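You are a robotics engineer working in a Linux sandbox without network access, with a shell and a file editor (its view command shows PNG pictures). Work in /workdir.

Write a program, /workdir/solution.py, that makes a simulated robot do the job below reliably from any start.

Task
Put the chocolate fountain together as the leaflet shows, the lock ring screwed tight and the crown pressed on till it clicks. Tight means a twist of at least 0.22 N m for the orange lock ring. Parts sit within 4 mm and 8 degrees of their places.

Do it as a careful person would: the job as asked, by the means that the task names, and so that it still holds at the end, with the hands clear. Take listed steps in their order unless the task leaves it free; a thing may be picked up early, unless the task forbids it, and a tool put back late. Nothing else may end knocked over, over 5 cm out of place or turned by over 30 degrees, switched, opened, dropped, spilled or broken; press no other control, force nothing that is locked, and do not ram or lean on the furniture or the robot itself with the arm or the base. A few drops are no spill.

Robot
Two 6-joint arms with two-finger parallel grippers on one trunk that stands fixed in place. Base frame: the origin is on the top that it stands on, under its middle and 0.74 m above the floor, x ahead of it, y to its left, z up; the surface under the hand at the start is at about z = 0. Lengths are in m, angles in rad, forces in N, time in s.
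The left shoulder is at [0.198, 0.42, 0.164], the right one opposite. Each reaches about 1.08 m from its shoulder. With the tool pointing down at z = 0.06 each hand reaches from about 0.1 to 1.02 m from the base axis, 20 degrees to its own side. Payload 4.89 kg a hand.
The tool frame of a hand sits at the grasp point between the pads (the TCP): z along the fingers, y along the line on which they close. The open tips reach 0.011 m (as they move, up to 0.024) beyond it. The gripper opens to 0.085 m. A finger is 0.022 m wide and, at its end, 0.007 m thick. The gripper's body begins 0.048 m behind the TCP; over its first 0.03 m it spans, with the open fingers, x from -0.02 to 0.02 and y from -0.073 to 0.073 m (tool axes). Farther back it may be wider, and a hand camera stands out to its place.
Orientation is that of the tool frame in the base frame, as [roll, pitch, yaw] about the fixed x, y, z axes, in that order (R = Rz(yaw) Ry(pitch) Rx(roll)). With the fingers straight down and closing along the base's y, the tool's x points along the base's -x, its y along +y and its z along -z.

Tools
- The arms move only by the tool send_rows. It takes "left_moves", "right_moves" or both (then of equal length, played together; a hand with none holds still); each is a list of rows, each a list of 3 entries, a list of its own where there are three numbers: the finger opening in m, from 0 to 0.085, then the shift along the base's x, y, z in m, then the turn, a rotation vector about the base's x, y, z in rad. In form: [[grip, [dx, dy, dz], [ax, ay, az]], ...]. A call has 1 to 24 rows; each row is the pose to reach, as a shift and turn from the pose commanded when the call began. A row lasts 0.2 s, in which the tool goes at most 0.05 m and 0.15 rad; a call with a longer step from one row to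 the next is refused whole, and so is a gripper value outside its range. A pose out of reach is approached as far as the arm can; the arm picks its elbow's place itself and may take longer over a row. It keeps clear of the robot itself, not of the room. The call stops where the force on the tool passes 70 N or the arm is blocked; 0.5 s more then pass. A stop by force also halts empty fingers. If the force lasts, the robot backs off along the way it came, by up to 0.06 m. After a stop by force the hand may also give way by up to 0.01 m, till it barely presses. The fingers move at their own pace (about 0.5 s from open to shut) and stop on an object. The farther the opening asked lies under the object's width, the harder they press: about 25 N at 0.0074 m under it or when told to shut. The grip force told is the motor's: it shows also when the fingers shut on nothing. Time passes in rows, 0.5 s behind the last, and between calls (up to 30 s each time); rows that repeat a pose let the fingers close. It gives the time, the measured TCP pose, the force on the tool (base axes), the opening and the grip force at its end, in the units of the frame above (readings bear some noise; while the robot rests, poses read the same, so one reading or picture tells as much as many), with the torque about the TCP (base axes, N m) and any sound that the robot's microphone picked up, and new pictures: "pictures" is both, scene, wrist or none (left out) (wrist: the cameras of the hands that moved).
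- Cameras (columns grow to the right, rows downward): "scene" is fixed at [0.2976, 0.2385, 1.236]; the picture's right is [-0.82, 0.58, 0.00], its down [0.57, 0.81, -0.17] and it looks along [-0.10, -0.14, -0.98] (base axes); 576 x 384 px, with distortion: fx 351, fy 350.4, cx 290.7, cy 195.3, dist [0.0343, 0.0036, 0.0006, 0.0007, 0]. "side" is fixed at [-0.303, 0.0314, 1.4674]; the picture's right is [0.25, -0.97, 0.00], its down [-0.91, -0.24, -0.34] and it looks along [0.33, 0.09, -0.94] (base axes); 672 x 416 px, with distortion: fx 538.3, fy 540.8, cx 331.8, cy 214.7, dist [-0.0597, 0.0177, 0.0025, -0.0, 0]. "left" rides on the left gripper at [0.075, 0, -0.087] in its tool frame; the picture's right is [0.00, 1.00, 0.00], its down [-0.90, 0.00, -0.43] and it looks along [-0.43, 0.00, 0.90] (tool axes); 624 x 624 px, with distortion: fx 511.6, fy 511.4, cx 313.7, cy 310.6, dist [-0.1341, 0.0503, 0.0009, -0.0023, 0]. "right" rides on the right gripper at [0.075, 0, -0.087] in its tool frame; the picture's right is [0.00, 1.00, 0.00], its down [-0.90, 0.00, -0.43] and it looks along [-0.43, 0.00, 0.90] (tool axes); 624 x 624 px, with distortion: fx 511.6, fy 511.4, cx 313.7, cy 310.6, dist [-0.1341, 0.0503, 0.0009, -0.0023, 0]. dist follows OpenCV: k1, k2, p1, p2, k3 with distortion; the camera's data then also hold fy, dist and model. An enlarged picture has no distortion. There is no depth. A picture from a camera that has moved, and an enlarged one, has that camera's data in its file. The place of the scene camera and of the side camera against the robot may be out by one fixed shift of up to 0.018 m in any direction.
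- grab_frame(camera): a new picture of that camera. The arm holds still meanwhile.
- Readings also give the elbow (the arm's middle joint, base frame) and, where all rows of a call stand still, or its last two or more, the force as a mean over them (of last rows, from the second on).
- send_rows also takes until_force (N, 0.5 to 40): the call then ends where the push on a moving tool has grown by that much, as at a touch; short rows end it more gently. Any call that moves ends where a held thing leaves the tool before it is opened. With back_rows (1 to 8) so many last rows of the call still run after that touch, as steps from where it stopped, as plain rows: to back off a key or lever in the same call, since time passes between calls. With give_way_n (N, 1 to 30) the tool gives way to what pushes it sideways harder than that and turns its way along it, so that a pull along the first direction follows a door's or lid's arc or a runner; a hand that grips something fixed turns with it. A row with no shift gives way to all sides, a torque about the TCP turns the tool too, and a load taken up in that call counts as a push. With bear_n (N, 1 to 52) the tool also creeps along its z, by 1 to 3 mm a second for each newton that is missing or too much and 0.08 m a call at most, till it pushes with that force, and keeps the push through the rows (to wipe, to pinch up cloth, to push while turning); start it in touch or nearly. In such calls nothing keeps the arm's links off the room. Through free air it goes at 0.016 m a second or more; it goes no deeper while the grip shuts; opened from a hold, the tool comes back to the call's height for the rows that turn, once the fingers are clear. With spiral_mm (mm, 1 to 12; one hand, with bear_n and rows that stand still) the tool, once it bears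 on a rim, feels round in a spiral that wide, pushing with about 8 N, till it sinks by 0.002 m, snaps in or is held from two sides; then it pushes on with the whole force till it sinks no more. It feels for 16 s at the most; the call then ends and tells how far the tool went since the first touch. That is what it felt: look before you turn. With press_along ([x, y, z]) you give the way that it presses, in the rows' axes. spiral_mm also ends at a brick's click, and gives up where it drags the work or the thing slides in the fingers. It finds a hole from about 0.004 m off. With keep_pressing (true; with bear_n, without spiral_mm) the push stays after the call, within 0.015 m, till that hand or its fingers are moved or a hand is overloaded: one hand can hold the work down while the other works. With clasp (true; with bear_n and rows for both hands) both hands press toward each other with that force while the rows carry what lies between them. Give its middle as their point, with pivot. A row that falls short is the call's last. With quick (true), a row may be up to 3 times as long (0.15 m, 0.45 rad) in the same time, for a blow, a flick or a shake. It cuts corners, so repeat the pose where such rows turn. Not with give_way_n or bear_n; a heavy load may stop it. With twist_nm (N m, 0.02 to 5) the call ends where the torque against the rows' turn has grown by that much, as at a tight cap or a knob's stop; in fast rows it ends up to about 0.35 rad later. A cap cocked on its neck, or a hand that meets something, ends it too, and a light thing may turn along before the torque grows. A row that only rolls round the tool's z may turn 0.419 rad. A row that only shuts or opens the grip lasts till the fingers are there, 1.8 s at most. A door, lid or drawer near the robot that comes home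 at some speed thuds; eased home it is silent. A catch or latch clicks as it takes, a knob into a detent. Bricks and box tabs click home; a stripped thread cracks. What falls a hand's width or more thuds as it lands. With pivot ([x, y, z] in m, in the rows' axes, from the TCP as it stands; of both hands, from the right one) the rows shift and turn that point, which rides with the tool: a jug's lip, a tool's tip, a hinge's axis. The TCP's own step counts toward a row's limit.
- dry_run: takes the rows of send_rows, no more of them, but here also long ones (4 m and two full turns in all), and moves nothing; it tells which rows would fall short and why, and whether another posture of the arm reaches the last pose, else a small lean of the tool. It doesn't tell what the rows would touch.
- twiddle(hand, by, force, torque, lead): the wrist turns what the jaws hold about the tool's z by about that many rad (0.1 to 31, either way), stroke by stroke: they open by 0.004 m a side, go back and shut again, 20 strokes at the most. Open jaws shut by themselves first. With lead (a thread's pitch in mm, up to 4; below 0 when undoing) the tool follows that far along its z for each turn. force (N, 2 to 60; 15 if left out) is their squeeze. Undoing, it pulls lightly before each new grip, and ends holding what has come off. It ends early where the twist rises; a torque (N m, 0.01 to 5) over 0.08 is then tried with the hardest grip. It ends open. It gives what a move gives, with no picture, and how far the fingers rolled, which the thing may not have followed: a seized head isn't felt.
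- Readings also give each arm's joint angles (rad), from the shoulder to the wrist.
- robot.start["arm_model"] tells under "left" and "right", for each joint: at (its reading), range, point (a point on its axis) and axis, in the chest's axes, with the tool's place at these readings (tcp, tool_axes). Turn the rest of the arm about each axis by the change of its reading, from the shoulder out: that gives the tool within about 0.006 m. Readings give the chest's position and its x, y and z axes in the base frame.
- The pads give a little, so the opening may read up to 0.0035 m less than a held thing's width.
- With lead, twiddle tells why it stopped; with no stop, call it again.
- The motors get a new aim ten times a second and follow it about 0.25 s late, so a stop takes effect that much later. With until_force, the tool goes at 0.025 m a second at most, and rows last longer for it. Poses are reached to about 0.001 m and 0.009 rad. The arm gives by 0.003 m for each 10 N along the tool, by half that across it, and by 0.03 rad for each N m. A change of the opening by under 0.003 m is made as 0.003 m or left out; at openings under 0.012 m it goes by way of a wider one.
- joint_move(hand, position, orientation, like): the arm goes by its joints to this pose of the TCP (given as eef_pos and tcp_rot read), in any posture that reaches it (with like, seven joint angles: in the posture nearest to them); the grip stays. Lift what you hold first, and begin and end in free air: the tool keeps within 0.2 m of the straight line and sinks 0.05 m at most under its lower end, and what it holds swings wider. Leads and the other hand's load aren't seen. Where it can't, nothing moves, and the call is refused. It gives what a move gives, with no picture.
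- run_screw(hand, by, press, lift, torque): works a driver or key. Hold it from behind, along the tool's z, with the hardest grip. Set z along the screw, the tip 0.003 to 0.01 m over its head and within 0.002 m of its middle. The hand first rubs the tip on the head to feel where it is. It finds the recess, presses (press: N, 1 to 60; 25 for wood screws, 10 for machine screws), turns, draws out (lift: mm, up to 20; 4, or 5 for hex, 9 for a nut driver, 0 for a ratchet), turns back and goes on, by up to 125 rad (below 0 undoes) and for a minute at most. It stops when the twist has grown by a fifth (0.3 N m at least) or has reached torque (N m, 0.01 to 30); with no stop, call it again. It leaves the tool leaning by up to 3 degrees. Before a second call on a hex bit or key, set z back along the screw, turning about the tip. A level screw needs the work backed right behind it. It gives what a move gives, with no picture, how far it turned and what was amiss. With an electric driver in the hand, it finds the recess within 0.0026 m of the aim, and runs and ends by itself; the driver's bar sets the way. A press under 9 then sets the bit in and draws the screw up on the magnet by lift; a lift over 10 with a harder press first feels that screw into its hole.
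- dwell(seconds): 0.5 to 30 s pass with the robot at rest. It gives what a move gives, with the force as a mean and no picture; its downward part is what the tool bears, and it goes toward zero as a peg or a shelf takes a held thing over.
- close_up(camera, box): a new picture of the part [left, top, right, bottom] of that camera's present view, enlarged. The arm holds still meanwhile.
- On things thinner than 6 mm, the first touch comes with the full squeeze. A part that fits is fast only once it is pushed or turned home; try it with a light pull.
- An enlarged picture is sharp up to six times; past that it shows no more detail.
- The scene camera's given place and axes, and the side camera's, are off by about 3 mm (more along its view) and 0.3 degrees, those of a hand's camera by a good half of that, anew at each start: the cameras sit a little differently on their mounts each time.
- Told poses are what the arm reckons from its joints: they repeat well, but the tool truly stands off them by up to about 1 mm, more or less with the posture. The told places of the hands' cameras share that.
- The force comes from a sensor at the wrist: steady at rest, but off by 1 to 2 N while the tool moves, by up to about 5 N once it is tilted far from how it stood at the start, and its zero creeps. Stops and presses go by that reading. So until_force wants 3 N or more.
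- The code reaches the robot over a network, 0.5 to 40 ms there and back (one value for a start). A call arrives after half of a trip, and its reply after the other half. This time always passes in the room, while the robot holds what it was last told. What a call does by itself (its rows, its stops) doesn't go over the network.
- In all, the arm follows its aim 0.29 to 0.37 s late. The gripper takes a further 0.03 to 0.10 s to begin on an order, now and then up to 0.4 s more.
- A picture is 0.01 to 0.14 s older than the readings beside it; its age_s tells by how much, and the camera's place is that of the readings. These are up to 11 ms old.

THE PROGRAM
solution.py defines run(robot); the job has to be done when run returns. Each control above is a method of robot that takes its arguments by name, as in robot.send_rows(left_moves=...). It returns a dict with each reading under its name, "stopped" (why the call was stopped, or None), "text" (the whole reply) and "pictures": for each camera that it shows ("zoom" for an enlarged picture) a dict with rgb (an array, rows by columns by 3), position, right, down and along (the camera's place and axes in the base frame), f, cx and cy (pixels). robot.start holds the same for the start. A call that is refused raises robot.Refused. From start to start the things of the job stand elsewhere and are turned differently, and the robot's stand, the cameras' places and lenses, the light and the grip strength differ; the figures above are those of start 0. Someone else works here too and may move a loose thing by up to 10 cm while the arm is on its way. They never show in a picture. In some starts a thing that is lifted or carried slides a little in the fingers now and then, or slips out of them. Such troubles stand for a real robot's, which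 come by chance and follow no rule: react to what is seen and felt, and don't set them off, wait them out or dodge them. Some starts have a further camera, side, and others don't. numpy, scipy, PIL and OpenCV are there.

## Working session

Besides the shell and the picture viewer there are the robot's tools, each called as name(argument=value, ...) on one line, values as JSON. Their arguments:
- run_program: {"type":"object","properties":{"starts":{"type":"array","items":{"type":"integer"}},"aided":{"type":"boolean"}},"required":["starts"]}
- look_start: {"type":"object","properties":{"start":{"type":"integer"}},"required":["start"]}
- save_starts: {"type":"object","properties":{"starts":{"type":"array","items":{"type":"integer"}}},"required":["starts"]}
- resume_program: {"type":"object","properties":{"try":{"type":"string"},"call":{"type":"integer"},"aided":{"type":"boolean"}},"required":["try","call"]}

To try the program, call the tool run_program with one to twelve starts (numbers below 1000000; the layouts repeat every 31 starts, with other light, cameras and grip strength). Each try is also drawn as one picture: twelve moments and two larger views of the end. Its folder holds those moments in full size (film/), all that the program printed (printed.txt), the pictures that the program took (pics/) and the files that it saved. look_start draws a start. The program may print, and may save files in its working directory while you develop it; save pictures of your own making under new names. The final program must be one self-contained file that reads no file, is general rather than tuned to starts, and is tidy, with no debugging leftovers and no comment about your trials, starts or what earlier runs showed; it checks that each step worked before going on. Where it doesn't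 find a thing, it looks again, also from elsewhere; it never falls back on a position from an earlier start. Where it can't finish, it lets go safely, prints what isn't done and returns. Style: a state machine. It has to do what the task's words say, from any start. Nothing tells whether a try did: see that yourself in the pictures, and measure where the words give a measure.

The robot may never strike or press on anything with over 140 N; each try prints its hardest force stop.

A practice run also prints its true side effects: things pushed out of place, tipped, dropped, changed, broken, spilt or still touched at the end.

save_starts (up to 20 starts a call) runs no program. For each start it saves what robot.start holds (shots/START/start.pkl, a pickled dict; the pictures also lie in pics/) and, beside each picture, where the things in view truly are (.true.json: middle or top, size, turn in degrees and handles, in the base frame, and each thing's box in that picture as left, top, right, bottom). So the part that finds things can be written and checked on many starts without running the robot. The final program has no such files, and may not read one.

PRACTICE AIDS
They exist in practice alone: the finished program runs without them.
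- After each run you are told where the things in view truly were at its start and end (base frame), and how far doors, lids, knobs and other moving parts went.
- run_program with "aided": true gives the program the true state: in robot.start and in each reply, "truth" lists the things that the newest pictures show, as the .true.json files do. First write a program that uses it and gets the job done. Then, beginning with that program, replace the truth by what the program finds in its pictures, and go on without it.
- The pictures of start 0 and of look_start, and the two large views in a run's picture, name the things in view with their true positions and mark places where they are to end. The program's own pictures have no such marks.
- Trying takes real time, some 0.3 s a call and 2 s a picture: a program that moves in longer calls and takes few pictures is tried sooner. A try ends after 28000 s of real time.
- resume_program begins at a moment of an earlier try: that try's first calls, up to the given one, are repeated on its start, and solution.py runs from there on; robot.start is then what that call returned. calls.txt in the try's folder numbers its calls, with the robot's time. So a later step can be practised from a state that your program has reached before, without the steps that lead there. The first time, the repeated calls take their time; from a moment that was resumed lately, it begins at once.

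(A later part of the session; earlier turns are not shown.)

run_program(starts=[24800,24801,24802,24803,24804,24805,24806,24807,24808,24809,24810,24813])

```text
start 24800: the program ran to its end; ended at 638 s after 258 calls; force stops 0; side effects: none; picture: runs/062_start24800/film.png
truly, at the start (base frame, m): fountain base middle [0.235, 0.164, 0.046], turned -180.0 degrees; fountain basin middle [0.268, 0.378, 0.016], turned 175.0 degrees; white auger middle [0.413, 0.008, 0.082], turned -92.0 degrees; fountain column middle [0.028, -0.128, 0.071], turned -30.0 degrees; large tier middle [0.229, -0.026, 0.018], turned -128.0 degrees; medium tier middle [0.409, -0.196, 0.017], turned 70.0 degrees; small tier middle [0.137, -0.248, 0.015], turned 88.0 degrees; orange lock ring middle [0.087, 0.572, 0.007], turned 134.0 degrees; purple crown middle [0.339, 0.544, 0.012], turned -138.0 degrees; leaflet middle [0.636, 0.15, 0.133], turned -86.0 degrees; drying block middle [0.415, 0.044, 0.015], turned -92.0 degrees; milk pan middle [0.63, -0.41, 0.049], turned -90.0 degrees
truly, at the end (base frame, m): fountain base middle [0.234, 0.165, 0.046], turned -179.0 degrees; fountain basin middle [0.235, 0.165, 0.071], turned 115.0 degrees; white auger middle [0.234, 0.165, 0.134], turned -93.0 degrees; fountain column middle [0.234, 0.164, 0.143], turned 30.0 degrees; large tier middle [0.234, 0.164, 0.121], turned -114.0 degrees; medium tier middle [0.234, 0.164, 0.155], turned 85.0 degrees; small tier middle [0.234, 0.164, 0.184], turned 40.0 degrees; orange lock ring middle [0.234, 0.165, 0.084], turned -8.0 degrees; purple crown middle [0.234, 0.164, 0.216], turned 148.0 degrees; milk pan middle [0.63, -0.41, 0.049], turned -90.0 degrees
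basin: fitted, +0.4 mm from its seat, leaning by 0.1 degrees
lock ring: it holds a twist of only 0.02 N m
lock ring: screwed tight with 0.46 N m, -0.3 mm from its seat, leaning by 0.4 degrees
auger: fitted, -1.4 mm from its seat, leaning by 0.7 degrees
column: fitted, +0.0 mm from its seat, leaning by 0.0 degrees
large tier: fitted, +0.7 mm from its seat, leaning by 0.8 degrees
medium tier: fitted, +0.6 mm from its seat, leaning by 0.4 degrees
small tier: it is not where it was
small tier: fitted, +1.1 mm from its seat, leaning by 0.5 degrees
crown: clicked home, +0.7 mm from its seat, leaning by 0.2 degrees
The fountain is put together.

start 24801: the program ran to its end; ended at 542 s after 199 calls; force stops 0; side effects: none; picture: runs/062_start24801/film.png
truly, at the start (base frame, m): fountain base middle [0.238, 0.095, 0.046], turned 60.0 degrees; fountain basin middle [0.344, 0.343, 0.016], turned 153.0 degrees; white auger middle [0.479, -0.062, 0.082], turned -86.0 degrees; fountain column middle [0.259, -0.238, 0.071], turned 139.0 degrees; large tier middle [0.213, -0.122, 0.018], turned -91.0 degrees; medium tier middle [0.365, -0.347, 0.017], turned 174.0 degrees; small tier middle [0.062, -0.275, 0.015], turned -16.0 degrees; orange lock ring middle [0.198, 0.55, 0.007], turned 44.0 degrees; purple crown middle [0.078, 0.235, 0.012], turned 20.0 degrees; leaflet middle [0.643, 0.143, 0.133], turned -95.0 degrees; milk pan middle [0.63, -0.46, 0.049], turned -90.0 degrees; drying block middle [0.476, -0.026, 0.015], turned -86.0 degrees
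truly, at the end (base frame, m): fountain base middle [0.237, 0.096, 0.046], turned 57.0 degrees; fountain basin middle [0.238, 0.096, 0.071], turned 106.0 degrees; white auger middle [0.237, 0.096, 0.134], turned -86.0 degrees; fountain column middle [0.237, 0.096, 0.143], turned -176.0 degrees; large tier middle [0.237, 0.096, 0.121], turned -106.0 degrees; medium tier middle [0.237, 0.096, 0.154], turned -104.0 degrees; small tier middle [0.237, 0.096, 0.184], turned -46.0 degrees; orange lock ring middle [0.237, 0.096, 0.084], turned -87.0 degrees; purple crown middle [0.237, 0.096, 0.216], turned 20.0 degrees
basin: fitted, +0.1 mm from its seat, leaning by 0.2 degrees
lock ring: screwed tight with 0.35 N m, -1.0 mm from its seat, leaning by 0.6 degrees
auger: fitted, -0.1 mm from its seat, leaning by 0.3 degrees
column: fitted, +0.2 mm from its seat, leaning by 0.3 degrees
large tier: fitted, -0.4 mm from its seat, leaning by 0.7 degrees
medium tier: fitted, -0.0 mm from its seat, leaning by 0.1 degrees
small tier: fitted, +0.2 mm from its seat, leaning by 0.5 degrees
crown: clicked home, +0.1 mm from its seat, leaning by 0.4 degrees
The fountain is put together.

start 24802: the program ran to its end; ended at 697 s after 269 calls; force stops 0; side effects: none; picture: runs/062_start24802/film.png
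truly, at the start (base frame, m): fountain base middle [0.283, 0.055, 0.046], turned -95.0 degrees; fountain basin middle [0.053, 0.217, 0.016], turned 127.0 degrees; white auger middle [0.388, -0.153, 0.082], turned -98.0 degrees; fountain column middle [0.399, 0.235, 0.071], turned 121.0 degrees; large tier middle [0.233, -0.141, 0.018], turned -94.0 degrees; medium tier middle [0.458, -0.318, 0.017], turned -31.0 degrees; small tier middle [0.253, -0.344, 0.015], turned 18.0 degrees; orange lock ring middle [0.327, 0.351, 0.007], turned -168.0 degrees; purple crown middle [0.389, 0.548, 0.012], turned 147.0 degrees; leaflet middle [0.588, 0.14, 0.133], turned -79.0 degrees; drying block middle [0.393, -0.118, 0.015], turned -98.0 degrees; milk pan middle [0.63, -0.46, 0.049], turned -90.0 degrees
truly, at the end (base frame, m): fountain base middle [0.282, 0.056, 0.046], turned -95.0 degrees; fountain basin middle [0.282, 0.056, 0.071], turned 139.0 degrees; white auger middle [0.282, 0.056, 0.134], turned -84.0 degrees; fountain column middle [0.282, 0.055, 0.143], turned -113.0 degrees; large tier middle [0.282, 0.055, 0.121], turned -77.0 degrees; medium tier middle [0.282, 0.055, 0.154], turned -20.0 degrees; small tier middle [0.282, 0.055, 0.184], turned 77.0 degrees; orange lock ring middle [0.282, 0.056, 0.084], turned 122.0 degrees; purple crown middle [0.282, 0.055, 0.216], turned 75.0 degrees
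basin: fitted, +0.3 mm from its seat, leaning by 0.1 degrees
lock ring: screwed tight with 0.52 N m, -0.4 mm from its seat, leaning by 0.9 degrees
auger: fitted, +2.3 mm from its seat, leaning by 3.9 degrees
column: the left arm was stopped: stopped in row 8 (left hand): the held thing left the tool; the commanded pose is now the measured one
column: it is not on the fountain
column: fitted, -0.1 mm from its seat, leaning by 0.1 degrees
large tier: fitted, +0.6 mm from its seat, leaning by 0.5 degrees
medium tier: the left arm was stopped: stopped in row 5 (left hand): the held thing left the tool; the commanded pose is now the measured one
medium tier: fitted, +1.1 mm from its seat, leaning by 0.7 degrees
small tier: fitted, +0.5 mm from its seat, leaning by 0.5 degrees
crown: clicked home, +0.1 mm from its seat, leaning by 0.4 degrees
The fountain is put together.

start 24803: the program ran to its end; ended at 1340 s after 525 calls; force stops 0; side effects: none; picture: runs/062_start24803/film.png
truly, at the start (base frame, m): fountain base middle [0.314, -0.042, 0.046], turned -52.0 degrees; fountain basin middle [0.111, 0.209, 0.016], turned 57.0 degrees; white auger middle [0.439, -0.349, 0.082], turned -95.0 degrees; fountain column middle [0.11, -0.187, 0.071], turned 61.0 degrees; large tier middle [0.303, -0.285, 0.018], turned -170.0 degrees; medium tier middle [0.409, -0.497, 0.017], turned 110.0 degrees; small tier middle [0.224, -0.477, 0.015], turned -60.0 degrees; orange lock ring middle [0.415, 0.243, 0.007], turned -85.0 degrees; purple crown middle [0.465, -0.069, 0.012], turned 6.0 degrees; leaflet middle [0.665, -0.021, 0.133], turned -82.0 degrees; drying block middle [0.443, -0.314, 0.015], turned -95.0 degrees; milk pan middle [0.68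, -0.61, 0.049], turned -90.0 degrees
truly, at the end (base frame, m): fountain base middle [0.314, -0.041, 0.046], turned -55.0 degrees; fountain basin middle [0.314, -0.042, 0.071], turned 54.0 degrees; white auger middle [0.314, -0.041, 0.134], turned -151.0 degrees; fountain column middle [0.314, -0.041, 0.143], turned 61.0 degrees; large tier middle [0.314, -0.041, 0.121], turned -141.0 degrees; medium tier middle [0.314, -0.041, 0.155], turned -176.0 degrees; small tier middle [0.314, -0.041, 0.184], turned 29.0 degrees; orange lock ring middle [0.314, -0.041, 0.084], turned -140.0 degrees; purple crown middle [0.314, -0.041, 0.216], turned 23.0 degrees
basin: fitted, -0.2 mm from its seat, leaning by 0.1 degrees
lock ring: screwed tight with 0.37 N m, -1.0 mm from its seat, leaning by 0.6 degrees
auger: the left arm was stopped: stopped in row 11 (left hand): the held thing left the tool; the commanded pose is now the measured one
auger: can't find the auger
auger: it is not where it was
auger: can't find the auger
auger: can't find the auger
auger: can't find the auger
auger: can't find the auger
auger: can't find the auger
auger: can't find the auger
auger: it has moved
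auger: fitted, -0.3 mm from its seat, leaning by 0.1 degrees
column: fitted, -0.2 mm from its seat, leaning by 0.2 degrees
large tier: fitted, -0.2 mm from its seat, leaning by 0.1 degrees
medium tier: fitted, +0.2 mm from its seat, leaning by 0.2 degrees
small tier: fitted, +0.2 mm from its seat, leaning by 0.6 degrees
crown: it has moved
crown: clicked home, +0.1 mm from its seat, leaning by 0.2 degrees
The fountain is put together.

start 24804: the program ran to its end; ended at 570 s after 208 calls; force stops 0; side effects: none; picture: runs/062_start24804/film.png
truly, at the start (base frame, m): fountain base middle [0.284, 0.05, 0.046], turned -56.0 degrees; fountain basin middle [0.288, 0.27, 0.016], turned -174.0 degrees; white auger middle [0.414, -0.244, 0.082], turned -83.0 degrees; fountain column middle [0.463, -0.337, 0.071], turned 141.0 degrees; large tier middle [0.273, -0.225, 0.018], turned 101.0 degrees; medium tier middle [0.362, -0.46, 0.017], turned 128.0 degrees; small tier middle [0.06, -0.205, 0.015], turned 125.0 degrees; orange lock ring middle [0.074, 0.2, 0.007], turned 36.0 degrees; purple crown middle [0.489, 0.231, 0.012], turned 29.0 degrees; leaflet middle [0.587, -0.066, 0.133], turned -83.0 degrees; drying block middle [0.41, -0.209, 0.015], turned -83.0 degrees; milk pan middle [0.63, -0.56, 0.049], turned -90.0 degrees
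truly, at the end (base frame, m): fountain base middle [0.284, 0.051, 0.046], turned -56.0 degrees; fountain basin middle [0.284, 0.051, 0.071], turned 157.0 degrees; white auger middle [0.283, 0.051, 0.134], turned -68.0 degrees; fountain column middle [0.284, 0.051, 0.143], turned 156.0 degrees; large tier middle [0.284, 0.051, 0.121], turned 132.0 degrees; medium tier middle [0.284, 0.051, 0.154], turned -142.0 degrees; small tier middle [0.284, 0.051, 0.184], turned 105.0 degrees; orange lock ring middle [0.284, 0.051, 0.084], turned 28.0 degrees; purple crown middle [0.284, 0.051, 0.216], turned 0.0 degrees; milk pan middle [0.63, -0.56, 0.049], turned -90.0 degrees
basin: fitted, -0.2 mm from its seat, leaning by 0.2 degrees
lock ring: screwed tight with 0.36 N m, -0.5 mm from its seat, leaning by 0.6 degrees
auger: fitted, -0.4 mm from its seat, leaning by 5.2 degrees
column: fitted, -0.2 mm from its seat, leaning by 0.4 degrees
large tier: fitted, +1.1 mm from its seat, leaning by 1.0 degrees
medium tier: fitted, +1.3 mm from its seat, leaning by 0.2 degrees
small tier: the right arm was stopped: stopped in row 7 (right hand): the held thing left the tool; the commanded pose is now the measured one
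small tier: fitted, +1.1 mm from its seat, leaning by 0.5 degrees
crown: clicked home, -0.1 mm from its seat, leaning by 0.4 degrees
The fountain is put together.

start 24805: the program ran to its end; ended at 552 s after 205 calls; force stops 0; side effects: none; picture: runs/062_start24805/film.png
truly, at the start (base frame, m): fountain base middle [0.203, -0.004, 0.046], turned -69.0 degrees; fountain basin middle [0.125, 0.221, 0.016], turned -20.0 degrees; white auger middle [0.448, -0.246, 0.082], turned -98.0 degrees; fountain column middle [0.435, -0.005, 0.071], turned 178.0 degrees; large tier middle [0.28, -0.188, 0.018], turned 1.0 degrees; medium tier middle [0.41, -0.369, 0.017], turned 136.0 degrees; small tier middle [0.228, -0.404, 0.015], turned -175.0 degrees; orange lock ring middle [0.446, 0.278, 0.007], turned -11.0 degrees; purple crown middle [0.438, 0.074, 0.012], turned 86.0 degrees; leaflet middle [0.638, -0.086, 0.133], turned -88.0 degrees; milk pan middle [0.63, -0.56, 0.049], turned -90.0 degrees; drying block middle [0.453, -0.21, 0.015], turned -98.0 degrees
truly, at the end (base frame, m): fountain base middle [0.202, -0.003, 0.046], turned -73.0 degrees; fountain basin middle [0.201, -0.003, 0.071], turned -39.0 degrees; white auger middle [0.202, -0.002, 0.134], turned -99.0 degrees; fountain column middle [0.202, -0.003, 0.143], turned 163.0 degrees; large tier middle [0.202, -0.003, 0.121], turned 1.0 degrees; medium tier middle [0.202, -0.003, 0.154], turned 138.0 degrees; small tier middle [0.202, -0.003, 0.184], turned -85.0 degrees; orange lock ring middle [0.202, -0.003, 0.084], turned -67.0 degrees; purple crown middle [0.202, -0.003, 0.216], turned 102.0 degrees; milk pan middle [0.63, -0.56, 0.049], turned -90.0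 degrees
basin: fitted, +0.5 mm from its seat, leaning by 0.2 degrees
lock ring: screwed tight with 0.38 N m, -0.2 mm from its seat, leaning by 0.9 degrees
auger: fitted, +2.4 mm from its seat, leaning by 0.9 degrees
column: fitted, +0.4 mm from its seat, leaning by 0.3 degrees
large tier: fitted, +1.1 mm from its seat, leaning by 0.6 degrees
medium tier: fitted, -0.2 mm from its seat, leaning by 1.2 degrees
small tier: fitted, +0.8 mm from its seat, leaning by 1.0 degrees
crown: clicked home, +0.4 mm from its seat, leaning by 0.2 degrees
The fountain is put together.

start 24806: the program ran to its end; ended at 618 s after 233 calls; force stops 0; side effects: none; picture: runs/062_start24806/film.png
truly, at the start (base frame, m): fountain base middle [0.355, 0.194, 0.046], turned -103.0 degrees; fountain basin middle [0.356, 0.502, 0.016], turned -137.0 degrees; white auger middle [0.465, -0.087, 0.082], turned -106.0 degrees; fountain column middle [0.489, -0.196, 0.071], turned -129.0 degrees; large tier middle [0.252, -0.013, 0.018], turned -62.0 degrees; medium tier middle [0.368, -0.231, 0.017], turned 168.0 degrees; small tier middle [0.126, -0.228, 0.015], turned -8.0 degrees; orange lock ring middle [0.129, 0.248, 0.007], turned 166.0 degrees; purple crown middle [0.491, 0.339, 0.012], turned -6.0 degrees; leaflet middle [0.657, 0.029, 0.133], turned -96.0 degrees; drying block middle [0.475, -0.053, 0.015], turned -106.0 degrees; milk pan middle [0.68, -0.41, 0.049], turned -90.0 degrees
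truly, at the end (base frame, m): fountain base middle [0.354, 0.194, 0.046], turned -113.0 degrees; fountain basin middle [0.354, 0.194, 0.071], turned 153.0 degrees; white auger middle [0.354, 0.194, 0.134], turned -77.0 degrees; fountain column middle [0.354, 0.194, 0.143], turned -99.0 degrees; large tier middle [0.354, 0.194, 0.121], turned -31.0 degrees; medium tier middle [0.354, 0.194, 0.154], turned -147.0 degrees; small tier middle [0.354, 0.194, 0.184], turned 8.0 degrees; orange lock ring middle [0.354, 0.194, 0.084], turned 163.0 degrees; purple crown middle [0.354, 0.194, 0.216], turned -37.0 degrees
basin: fitted, +0.3 mm from its seat, leaning by 0.1 degrees
lock ring: it holds a twist of only -0.01 N m
lock ring: screwed tight with 0.45 N m, -0.1 mm from its seat, leaning by 0.8 degrees
auger: fitted, -1.3 mm from its seat, leaning by 7.0 degrees
column: fitted, +0.1 mm from its seat, leaning by 0.2 degrees
large tier: fitted, +0.6 mm from its seat, leaning by 0.5 degrees
medium tier: fitted, +0.7 mm from its seat, leaning by 0.4 degrees
small tier: fitted, +1.4 mm from its seat, leaning by 0.5 degrees
crown: clicked home, +0.1 mm from its seat, leaning by 0.2 degrees
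The fountain is put together.

start 24807: the program ran to its end; ended at 566 s after 212 calls; force stops 0; side effects: none; picture: runs/062_start24807/film.png
truly, at the start (base frame, m): fountain base middle [0.282, -0.031, 0.046], turned -96.0 degrees; fountain basin middle [0.233, 0.219, 0.016], turned -149.0 degrees; white auger middle [0.446, -0.267, 0.082], turned -91.0 degrees; fountain column middle [0.416, 0.068, 0.071], turned -81.0 degrees; large tier middle [0.228, -0.209, 0.018], turned -82.0 degrees; medium tier middle [0.383, -0.429, 0.017], turned -168.0 degrees; small tier middle [0.188, -0.358, 0.015], turned -40.0 degrees; orange lock ring middle [0.243, 0.428, 0.007], turned 78.0 degrees; purple crown middle [0.433, 0.349, 0.012], turned -105.0 degrees; leaflet middle [0.616, 0.008, 0.133], turned -89.0 degrees; milk pan middle [0.63, -0.56, 0.049], turned -90.0 degrees
truly, at the end (base frame, m): fountain base middle [0.282, -0.031, 0.046], turned -97.0 degrees; fountain basin middle [0.282, -0.031, 0.071], turned -179.0 degrees; white auger middle [0.282, -0.031, 0.134], turned -91.0 degrees; fountain column middle [0.282, -0.03, 0.143], turned -95.0 degrees; large tier middle [0.282, -0.03, 0.121], turned -66.0 degrees; medium tier middle [0.283, -0.031, 0.154], turned -93.0 degrees; small tier middle [0.282, -0.03, 0.184], turned 5.0 degrees; orange lock ring middle [0.282, -0.031, 0.084], turned -5.0 degrees; purple crown middle [0.282, -0.03, 0.216], turned -165.0 degrees; milk pan middle [0.63, -0.56, 0.049], turned -90.0 degrees
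basin: fitted, +0.4 mm from its seat, leaning by 0.1 degrees
lock ring: screwed tight with 0.35 N m, -0.0 mm from its seat, leaning by 0.6 degrees
auger: fitted, -0.7 mm from its seat, leaning by 6.2 degrees
column: fitted, +0.4 mm from its seat, leaning by 0.2 degrees
large tier: it is not where it was
large tier: fitted, -0.0 mm from its seat, leaning by 0.6 degrees
medium tier: fitted, +0.2 mm from its seat, leaning by 0.6 degrees
small tier: fitted, +0.7 mm from its seat, leaning by 0.6 degrees
crown: clicked home, +0.3 mm from its seat, leaning by 0.3 degrees
The fountain is put together.

start 24808: the program ran to its end; ended at 493 s after 184 calls; force stops 0; side effects: none; picture: runs/062_start24808/film.png
truly, at the start (base frame, m): fountain base middle [0.407, 0.215, 0.046], turned -88.0 degrees; fountain basin middle [0.369, 0.45, 0.016], turned 16.0 degrees; white auger middle [0.404, -0.026, 0.082], turned -97.0 degrees; fountain column middle [0.501, -0.088, 0.071], turned 15.0 degrees; large tier middle [0.281, -0.038, 0.018], turned 3.0 degrees; medium tier middle [0.382, -0.301, 0.017], turned 133.0 degrees; small tier middle [0.116, -0.058, 0.015], turned -75.0 degrees; orange lock ring middle [0.179, 0.486, 0.007], turned 5.0 degrees; purple crown middle [0.234, 0.216, 0.012], turned 139.0 degrees; drying block middle [0.409, 0.01, 0.015], turned -97.0 degrees; leaflet middle [0.666, 0.233, 0.133], turned -82.0 degrees; milk pan middle [0.68, -0.36, 0.049], turned -90.0 degrees
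truly, at the end (base frame, m): fountain base middle [0.407, 0.214, 0.046], turned -90.0 degrees; fountain basin middle [0.407, 0.214, 0.071], turned -31.0 degrees; white auger middle [0.407, 0.214, 0.134], turned -65.0 degrees; fountain column middle [0.407, 0.214, 0.143], turned 45.0 degrees; large tier middle [0.407, 0.214, 0.121], turned 33.0 degrees; medium tier middle [0.407, 0.214, 0.154], turned 177.0 degrees; small tier middle [0.407, 0.214, 0.184], turned -15.0 degrees; orange lock ring middle [0.407, 0.214, 0.084], turned -79.0 degrees; purple crown middle [0.407, 0.214, 0.216], turned 138.0 degrees
basin: fitted, +0.7 mm from its seat, leaning by 0.2 degrees
lock ring: screwed tight with 0.35 N m, -0.0 mm from its seat, leaning by 0.5 degrees
auger: fitted, +2.3 mm from its seat, leaning by 0.3 degrees
column: fitted, +0.3 mm from its seat, leaning by 0.2 degrees
large tier: fitted, +1.1 mm from its seat, leaning by 0.9 degrees
medium tier: fitted, +0.7 mm from its seat, leaning by 0.3 degrees
small tier: fitted, +1.0 mm from its seat, leaning by 0.3 degrees
crown: clicked home, +0.3 mm from its seat, leaning by 0.2 degrees
The fountain is put together.

start 24809: the program ran to its end; ended at 531 s after 203 calls; force stops 0; side effects: none; picture: runs/062_start24809/film.png
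truly, at the start (base frame, m): fountain base middle [0.326, 0.129, 0.046], turned 153.0 degrees; fountain basin middle [0.266, 0.401, 0.016], turned -147.0 degrees; white auger middle [0.472, -0.126, 0.082], turned -107.0 degrees; fountain column middle [0.483, 0.281, 0.071], turned 44.0 degrees; large tier middle [0.331, -0.075, 0.018], turned -114.0 degrees; medium tier middle [0.43, -0.283, 0.017], turned 124.0 degrees; small tier middle [0.151, -0.191, 0.015], turned 63.0 degrees; orange lock ring middle [0.516, 0.447, 0.007], turned -50.0 degrees; purple crown middle [0.498, 0.081, 0.012], turned 60.0 degrees; leaflet middle [0.676, 0.239, 0.133], turned -88.0 degrees; drying block middle [0.483, -0.092, 0.015], turned -107.0 degrees; milk pan middle [0.68, -0.41, 0.049], turned -90.0 degrees
truly, at the end (base frame, m): fountain base middle [0.326, 0.129, 0.046], turned 153.0 degrees; fountain basin middle [0.326, 0.129, 0.071], turned 153.0 degrees; white auger middle [0.326, 0.129, 0.134], turned -92.0 degrees; fountain column middle [0.326, 0.129, 0.143], turned 14.0 degrees; large tier middle [0.326, 0.129, 0.121], turned -99.0 degrees; medium tier middle [0.326, 0.13, 0.154], turned 153.0 degrees; small tier middle [0.326, 0.13, 0.184], turned 79.0 degrees; orange lock ring middle [0.326, 0.129, 0.084], turned -102.0 degrees; purple crown middle [0.326, 0.129, 0.216], turned 75.0 degrees
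basin: fitted, +1.1 mm from its seat, leaning by 0.2 degrees
lock ring: screwed tight with 0.37 N m, -0.1 mm from its seat, leaning by 0.7 degrees
auger: fitted, +0.8 mm from its seat, leaning by 5.9 degrees
column: fitted, +0.4 mm from its seat, leaning by 0.1 degrees
large tier: fitted, +0.8 mm from its seat, leaning by 0.6 degrees
medium tier: fitted, +1.1 mm from its seat, leaning by 0.6 degrees
small tier: fitted, -0.0 mm from its seat, leaning by 0.4 degrees
crown: clicked home, +0.4 mm from its seat, leaning by 0.4 degrees
The fountain is put together.

start 24810: the program ran to its end; ended at 643 s after 259 calls; force stops 0; side effects: none; picture: runs/062_start24810/film.png
truly, at the start (base frame, m): fountain base middle [0.234, 0.23, 0.046], turned 83.0 degrees; fountain basin middle [0.403, 0.582, 0.016], turned -167.0 degrees; white auger middle [0.413, -0.029, 0.082], turned -114.0 degrees; fountain column middle [0.307, 0.387, 0.071], turned -100.0 degrees; large tier middle [0.282, 0.02, 0.018], turned 3.0 degrees; medium tier middle [0.411, -0.186, 0.017], turned -129.0 degrees; small tier middle [0.22, -0.211, 0.015], turned -159.0 degrees; orange lock ring middle [0.231, 0.608, 0.007], turned 116.0 degrees; purple crown middle [0.426, 0.266, 0.012], turned -32.0 degrees; leaflet middle [0.629, 0.126, 0.133], turned -87.0 degrees; drying block middle [0.427, 0.004, 0.015], turned -114.0 degrees; milk pan middle [0.68, -0.31, 0.049], turned -90.0 degrees
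truly, at the end (base frame, m): fountain base middle [0.233, 0.23, 0.046], turned 83.0 degrees; fountain basin middle [0.233, 0.23, 0.071], turned 133.0 degrees; white auger middle [0.233, 0.231, 0.134], turned -85.0 degrees; fountain column middle [0.233, 0.231, 0.143], turned -146.0 degrees; large tier middle [0.233, 0.231, 0.121], turned 21.0 degrees; medium tier middle [0.233, 0.231, 0.154], turned -99.0 degrees; small tier middle [0.233, 0.231, 0.184], turned -119.0 degrees; orange lock ring middle [0.233, 0.23, 0.084], turned 2.0 degrees; purple crown middle [0.233, 0.231, 0.216], turned -34.0 degrees
basin: fitted, +0.2 mm from its seat, leaning by 0.1 degrees
lock ring: it holds a twist of only -0.04 N m
lock ring: screwed tight with 0.39 N m, -0.5 mm from its seat, leaning by 0.6 degrees
auger: fitted, +0.8 mm from its seat, leaning by 4.9 degrees
column: fitted, +0.4 mm from its seat, leaning by 0.1 degrees
large tier: fitted, +0.6 mm from its seat, leaning by 0.4 degrees
medium tier: fitted, +0.8 mm from its seat, leaning by 0.2 degrees
small tier: fitted, +1.1 mm from its seat, leaning by 0.3 degrees
crown: it is not where it was
crown: clicked home, +0.5 mm from its seat, leaning by 0.2 degrees
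The fountain is put together.

start 24813: the program ran to its end; ended at 543 s after 195 calls; force stops 0; side effects: none; picture: runs/062_start24813/film.png
truly, at the start (base frame, m): fountain base middle [0.3, 0.128, 0.046], turned 105.0 degrees; fountain basin middle [0.264, 0.531, 0.016], turned -9.0 degrees; white auger middle [0.54, 0.023, 0.082], turned -53.0 degrees; fountain column middle [0.279, 0.306, 0.071], turned -85.0 degrees; large tier middle [0.229, -0.103, 0.018], turned 96.0 degrees; medium tier middle [0.494, -0.271, 0.017], turned -127.0 degrees; small tier middle [0.144, -0.264, 0.015], turned 99.0 degrees; orange lock ring middle [0.122, 0.259, 0.007], turned 116.0 degrees; purple crown middle [0.474, 0.203, 0.012], turned 154.0 degrees; leaflet middle [0.698, 0.025, 0.133], turned -90.0 degrees; drying block middle [0.519, 0.052, 0.015], turned -53.0 degrees; milk pan middle [0.68, -0.41, 0.049], turned -90.0 degrees
truly, at the end (base frame, m): fountain base middle [0.298, 0.128, 0.046], turned 94.0 degrees; fountain basin middle [0.298, 0.129, 0.071], turned -95.0 degrees; white auger middle [0.298, 0.129, 0.134], turned -54.0 degrees; fountain column middle [0.298, 0.128, 0.143], turned -114.0 degrees; large tier middle [0.298, 0.128, 0.121], turned 111.0 degrees; medium tier middle [0.298, 0.128, 0.154], turned -112.0 degrees; small tier middle [0.298, 0.128, 0.184], turned 129.0 degrees; orange lock ring middle [0.298, 0.128, 0.084], turned 97.0 degrees; purple crown middle [0.298, 0.128, 0.216], turned 168.0 degrees
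basin: fitted, -0.1 mm from its seat, leaning by 0.2 degrees
lock ring: screwed tight with 0.38 N m, -0.3 mm from its seat, leaning by 0.7 degrees
auger: fitted, -0.4 mm from its seat, leaning by 0.1 degrees
column: fitted, +0.5 mm from its seat, leaning by 0.4 degrees
large tier: fitted, +0.1 mm from its seat, leaning by 0.3 degrees
medium tier: fitted, +0.4 mm from its seat, leaning by 0.6 degrees
small tier: fitted, +0.6 mm from its seat, leaning by 0.4 degrees
crown: clicked home, +0.9 mm from its seat, leaning by 0.3 degrees
The fountain is put together.
```

View /workdir/runs/062_start24803/film.png

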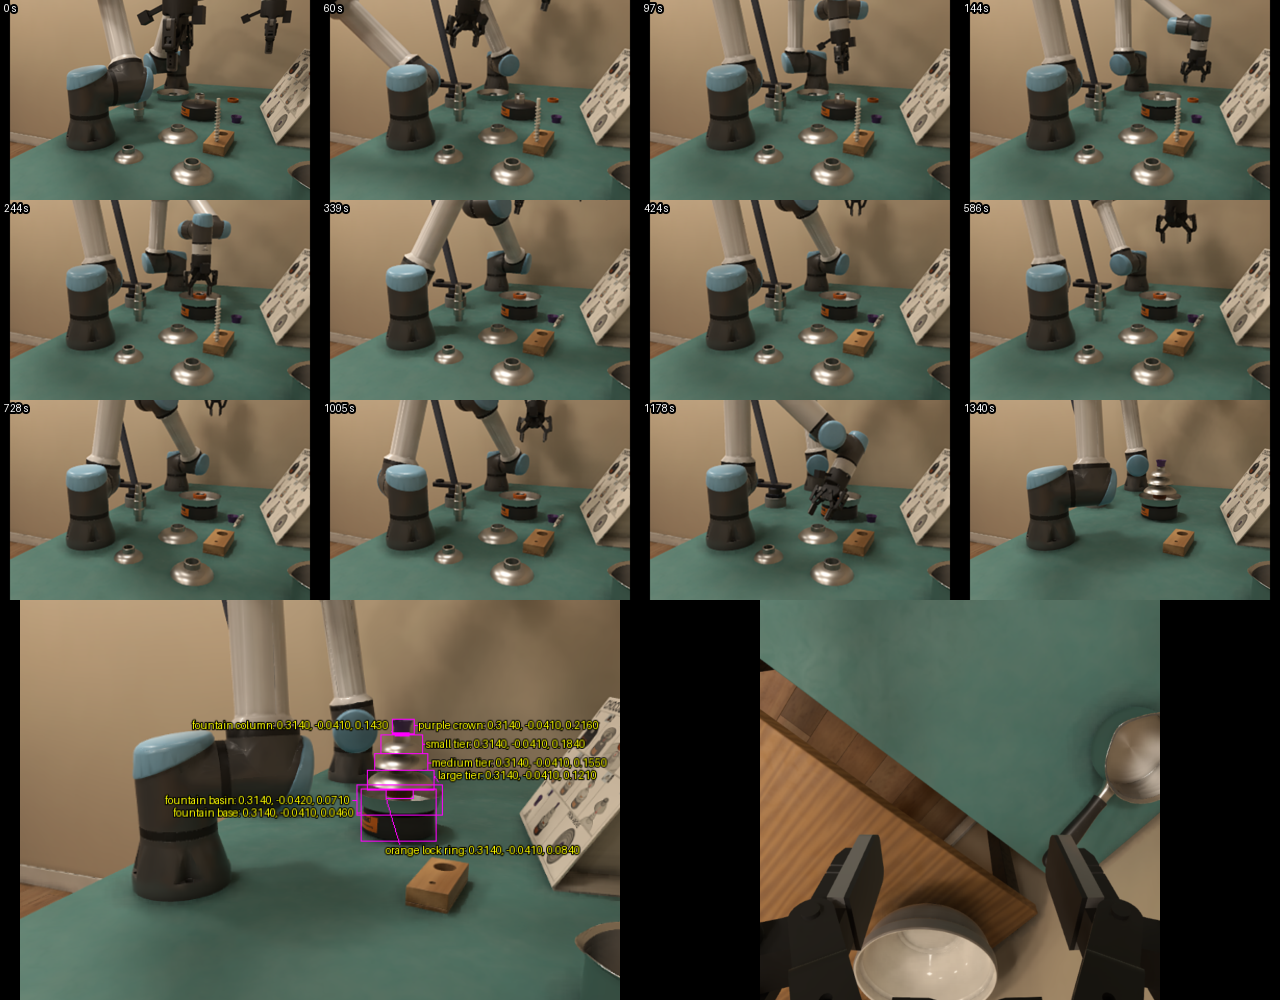

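```bash
cd /workdir; ls runs/062_start24803 runs/062_start24803/film; ls runs/062_start24803/pics | grep -c png; sed -n 60,140p runs/062_start24803/calls.txt | cut -c1-150; cat src/55_search.py
```

```text
runs/062_start24803:
calls.txt
film
film.png
pics
printed.txt
solution.py

runs/062_start24803/film:
00_0s.png
01_60s.png
02_97s.png
03_144s.png
04_244s.png
05_339s.png
06_424s.png
07_586s.png
08_728s.png
09_1005s.png
10_1178s.png
11_1340s.png
201
60 169.3 s send_rows
61 172.2 s send_rows
62 173.0 s send_rows
63 176.2 s send_rows
64 177.0 s send_rows
65 178.9 s send_rows
66 180.9 s send_rows
67 244.2 s twiddle
68 245.7 s send_rows
69 246.5 s send_rows
70 247.3 s send_rows
71 248.1 s send_rows
72 248.9 s send_rows
73 249.7 s send_rows
74 250.5 s send_rows
75 252.6 s send_rows
76 254.4 s send_rows
77 256.9 s send_rows
78 257.7 s send_rows
79 262.5 s send_rows
80 263.3 s send_rows
81 265.1 s send_rows
82 267.5 s send_rows
83 268.3 s send_rows
84 269.9 s send_rows
85 271.9 s send_rows
86 273.5 s send_rows
87 276.4 s send_rows
88 277.6 s send_rows
89 280.4 s send_rows
90 281.2 s send_rows
91 286.9 s send_rows
92 287.7 s send_rows
93 291.7 s send_rows
94 292.5 s send_rows
95 296.8 s send_rows
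96 297.6 s send_rows
97 301.4 s send_rows
98 302.2 s send_rows
99 304.5 s send_rows
100 305.3 s send_rows
101 309.7 s send_rows
102 310.5 s send_rows
103 315.0 s send_rows
104 315.8 s send_rows
105 320.8 s send_rows
106 321.6 s send_rows
107 325.8 s send_rows
108 326.6 s send_rows
109 330.8 s send_rows
110 331.6 s send_rows
111 334.1 s send_rows
112 334.9 s send_rows
113 338.5 s send_rows
114 339.4 s send_rows
115 343.7 s send_rows
116 344.6 s send_rows
117 348.9 s send_rows
118 349.7 s send_rows
119 352.3 s send_rows
120 353.5 s send_rows
121 354.3 s send_rows
122 358.2 s send_rows
123 359.0 s send_rows
124 360.9 s send_rows
125 361.7 s send_rows
126 366.8 s send_rows
127 367.6 s send_rows
128 371.9 s send_rows
129 372.8 s send_rows
130 377.4 s send_rows
131 378.2 s send_rows
132 383.2 s send_rows
133 384.0 s send_rows
134 388.1 s send_rows
135 388.9 s send_rows
136 394.0 s send_rows
137 394.8 s send_rows
138 399.4 s send_rows
139 402.6 s send_rows
140 403.4 s send_rows


# ------------------------------------------------------------------------------------------- finding the parts

@dataclass(eq=False)
class Offer:
    """A place where a part seems to be."""
    part: Part
    pose: Pose
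    promise: float
    sure: bool


class Search:
    """Looks over the table with both hands' cameras for the parts whose places are not known."""

    LIKELY, SURE = 0.7, 1.12
    VIEWS = 10

    def __init__(self, shop):
        self.shop = shop
        self.offers = []
        self.checked = []       # (part, place) for what has been looked at from close by

    @property
    def missing(self):
        shop = self.shop
        return [part for part in LEAFLET_ORDER if part not in shop.places and part not in shop.fitted[1:]]

    def run(self, interest, least):
        """Take at least so many views of the interesting cells, and go on till nothing is missing."""
        shop, table = self.shop, self.shop.table
        table.searched[:] = False
        views = []
        while len(views) < self.VIEWS:
            views.append(shop.overlook(interest * np.where(table.searched, 0.02, 1.0), views))
            shop.update_bounds()
            self.collect(views[-1])
            if len(views) >= least:
                shop.leaflet = shop.leaflet or table.find_leaflet(views)
                if shop.leaflet or len(views) >= 2 * least:
                    self.settle()
                    if not self.missing:
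                        return
        shop.fallen.update(self.missing)
        raise Setback("can't find the " + ", ".join(part.name for part in self.missing))

    def collect(self, view):
        """A match promises less if it was half out of view, or if the part is not expected to lie."""
        table = self.shop.table
        cells = table.points[(length(table.points - view.camera.p) < SIGHT) & (table.work_area > 0)]
        for part in self.missing:
            fallen = part in self.shop.fallen
            matches = [match for floor in part.floors for match in view.scan(part, Pose(floor * UP), cells)[:3]]
            if part.solid.slender:
                matches += view.scan_lying(part, cells)[:2]
            if fallen:
                tumbled = [match for rest in part.tumbles for match in view.scan(part, rest, cells)]
                matches += sorted(tumbled, key=merit_of, reverse=True)[:4]
            for rough in matches:
                match = view.locate_resting(part, rough.pose)
                promise = match.merit - 0.5 * max(0.8 - match.shown, 0) - 0.25 * (match.pose.lies and not fallen)
                sure = promise > self.SURE and not (fallen or part.solid.slender)
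                if promise > self.LIKELY:
                    self.offers.append(Offer(part, match.pose, promise, sure))

    def has_room(self, part, middle):
        """Can the part be there? The leaflet shows pictures of the parts, and another part may have the place."""
        shop = self.shop
        if shop.leaflet is not None:
            x, y, _ = shop.leaflet.inward(middle)
            if x > -0.015 and abs(y) < LEAFLET_WIDTH / 2 + 0.015:
                return False
        apart = 0.0 if part in shop.fallen else 0.5 * part.solid.radius     # a fallen one may lean on another
        return all(length(flat(middle - other.solid.middle(pose))) > other.solid.radius + apart
                   for other, pose in shop.places.items())

    def settle(self):
        """Take the best offers first. One that is not sure is checked from close by, and then competes anew."""
        places = self.shop.places
        while self.offers:
            offer = max(self.offers, key=lambda offer: offer.promise)
            self.offers.remove(offer)
            part, middle = offer.part, offer.part.solid.middle(offer.pose)
            if part in places or not self.has_room(part, middle):
                continue
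            if offer.sure:
                places[part] = offer.pose
            elif all(length(middle - spot) > 0.01 for other, spot in self.checked if other is part):
                self.checked.append((part, middle))
                match = self.check(part, offer.pose)
                mirrors_table = part is COLUMN and match.pose.stands      # then only its edges tell
                if match.confirms if mirrors_table else match.merit > FOUND:
                    self.offers.append(Offer(part, match.pose, match.merit, sure=True))

    def check(self, part, pose):
        """Match a part anew in a slanting view from close by."""
        middle = part.solid.middle(pose)
        points = middle + (part.solid.radius + 0.01) * circle(8)
        offers = []
        for arm in self.shop.arms:
            poses = [arm.gazing(middle, distance, yaw, slant) for yaw in np.arange(12) * np.pi / 6
                     for distance, slant in ((0.33, 0.45), (0.36, 0.25), (0.44, 0.4))]
            poses = [tool for tool in poses if tool.p[2] > CLUTTER_HEIGHT + 0.04]
            shares = self.shop.visible_shares(arm, poses, points, np.ones(len(points)))
            offers += [(share - length(tool.p - middle) - 0.05 * arm.way_to(tool), arm, tool)
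                       for share, tool in zip(shares, poses) if share > 0.5]
        view = self.shop.look_from_best(offers)
        if view is None:
            return Match(pose)
        guesses = []
        if part.solid.slender and pose.lies:
            guesses = [pose.carry(part.solid.upside_down)]
        elif part in self.shop.fallen and not part.solid.slender:
            guesses = [rest.shifted(flat(middle)) for rest in [ORIGIN] + part.tumbles]
        matches = [view.locate_resting(part, guess) for guess in [pose] + guesses]
        matches += [view.locate_askew(part, guess, spread=0.9) for guess in guesses if part in DISHES]
        return max(matches, key=merit_of)
```

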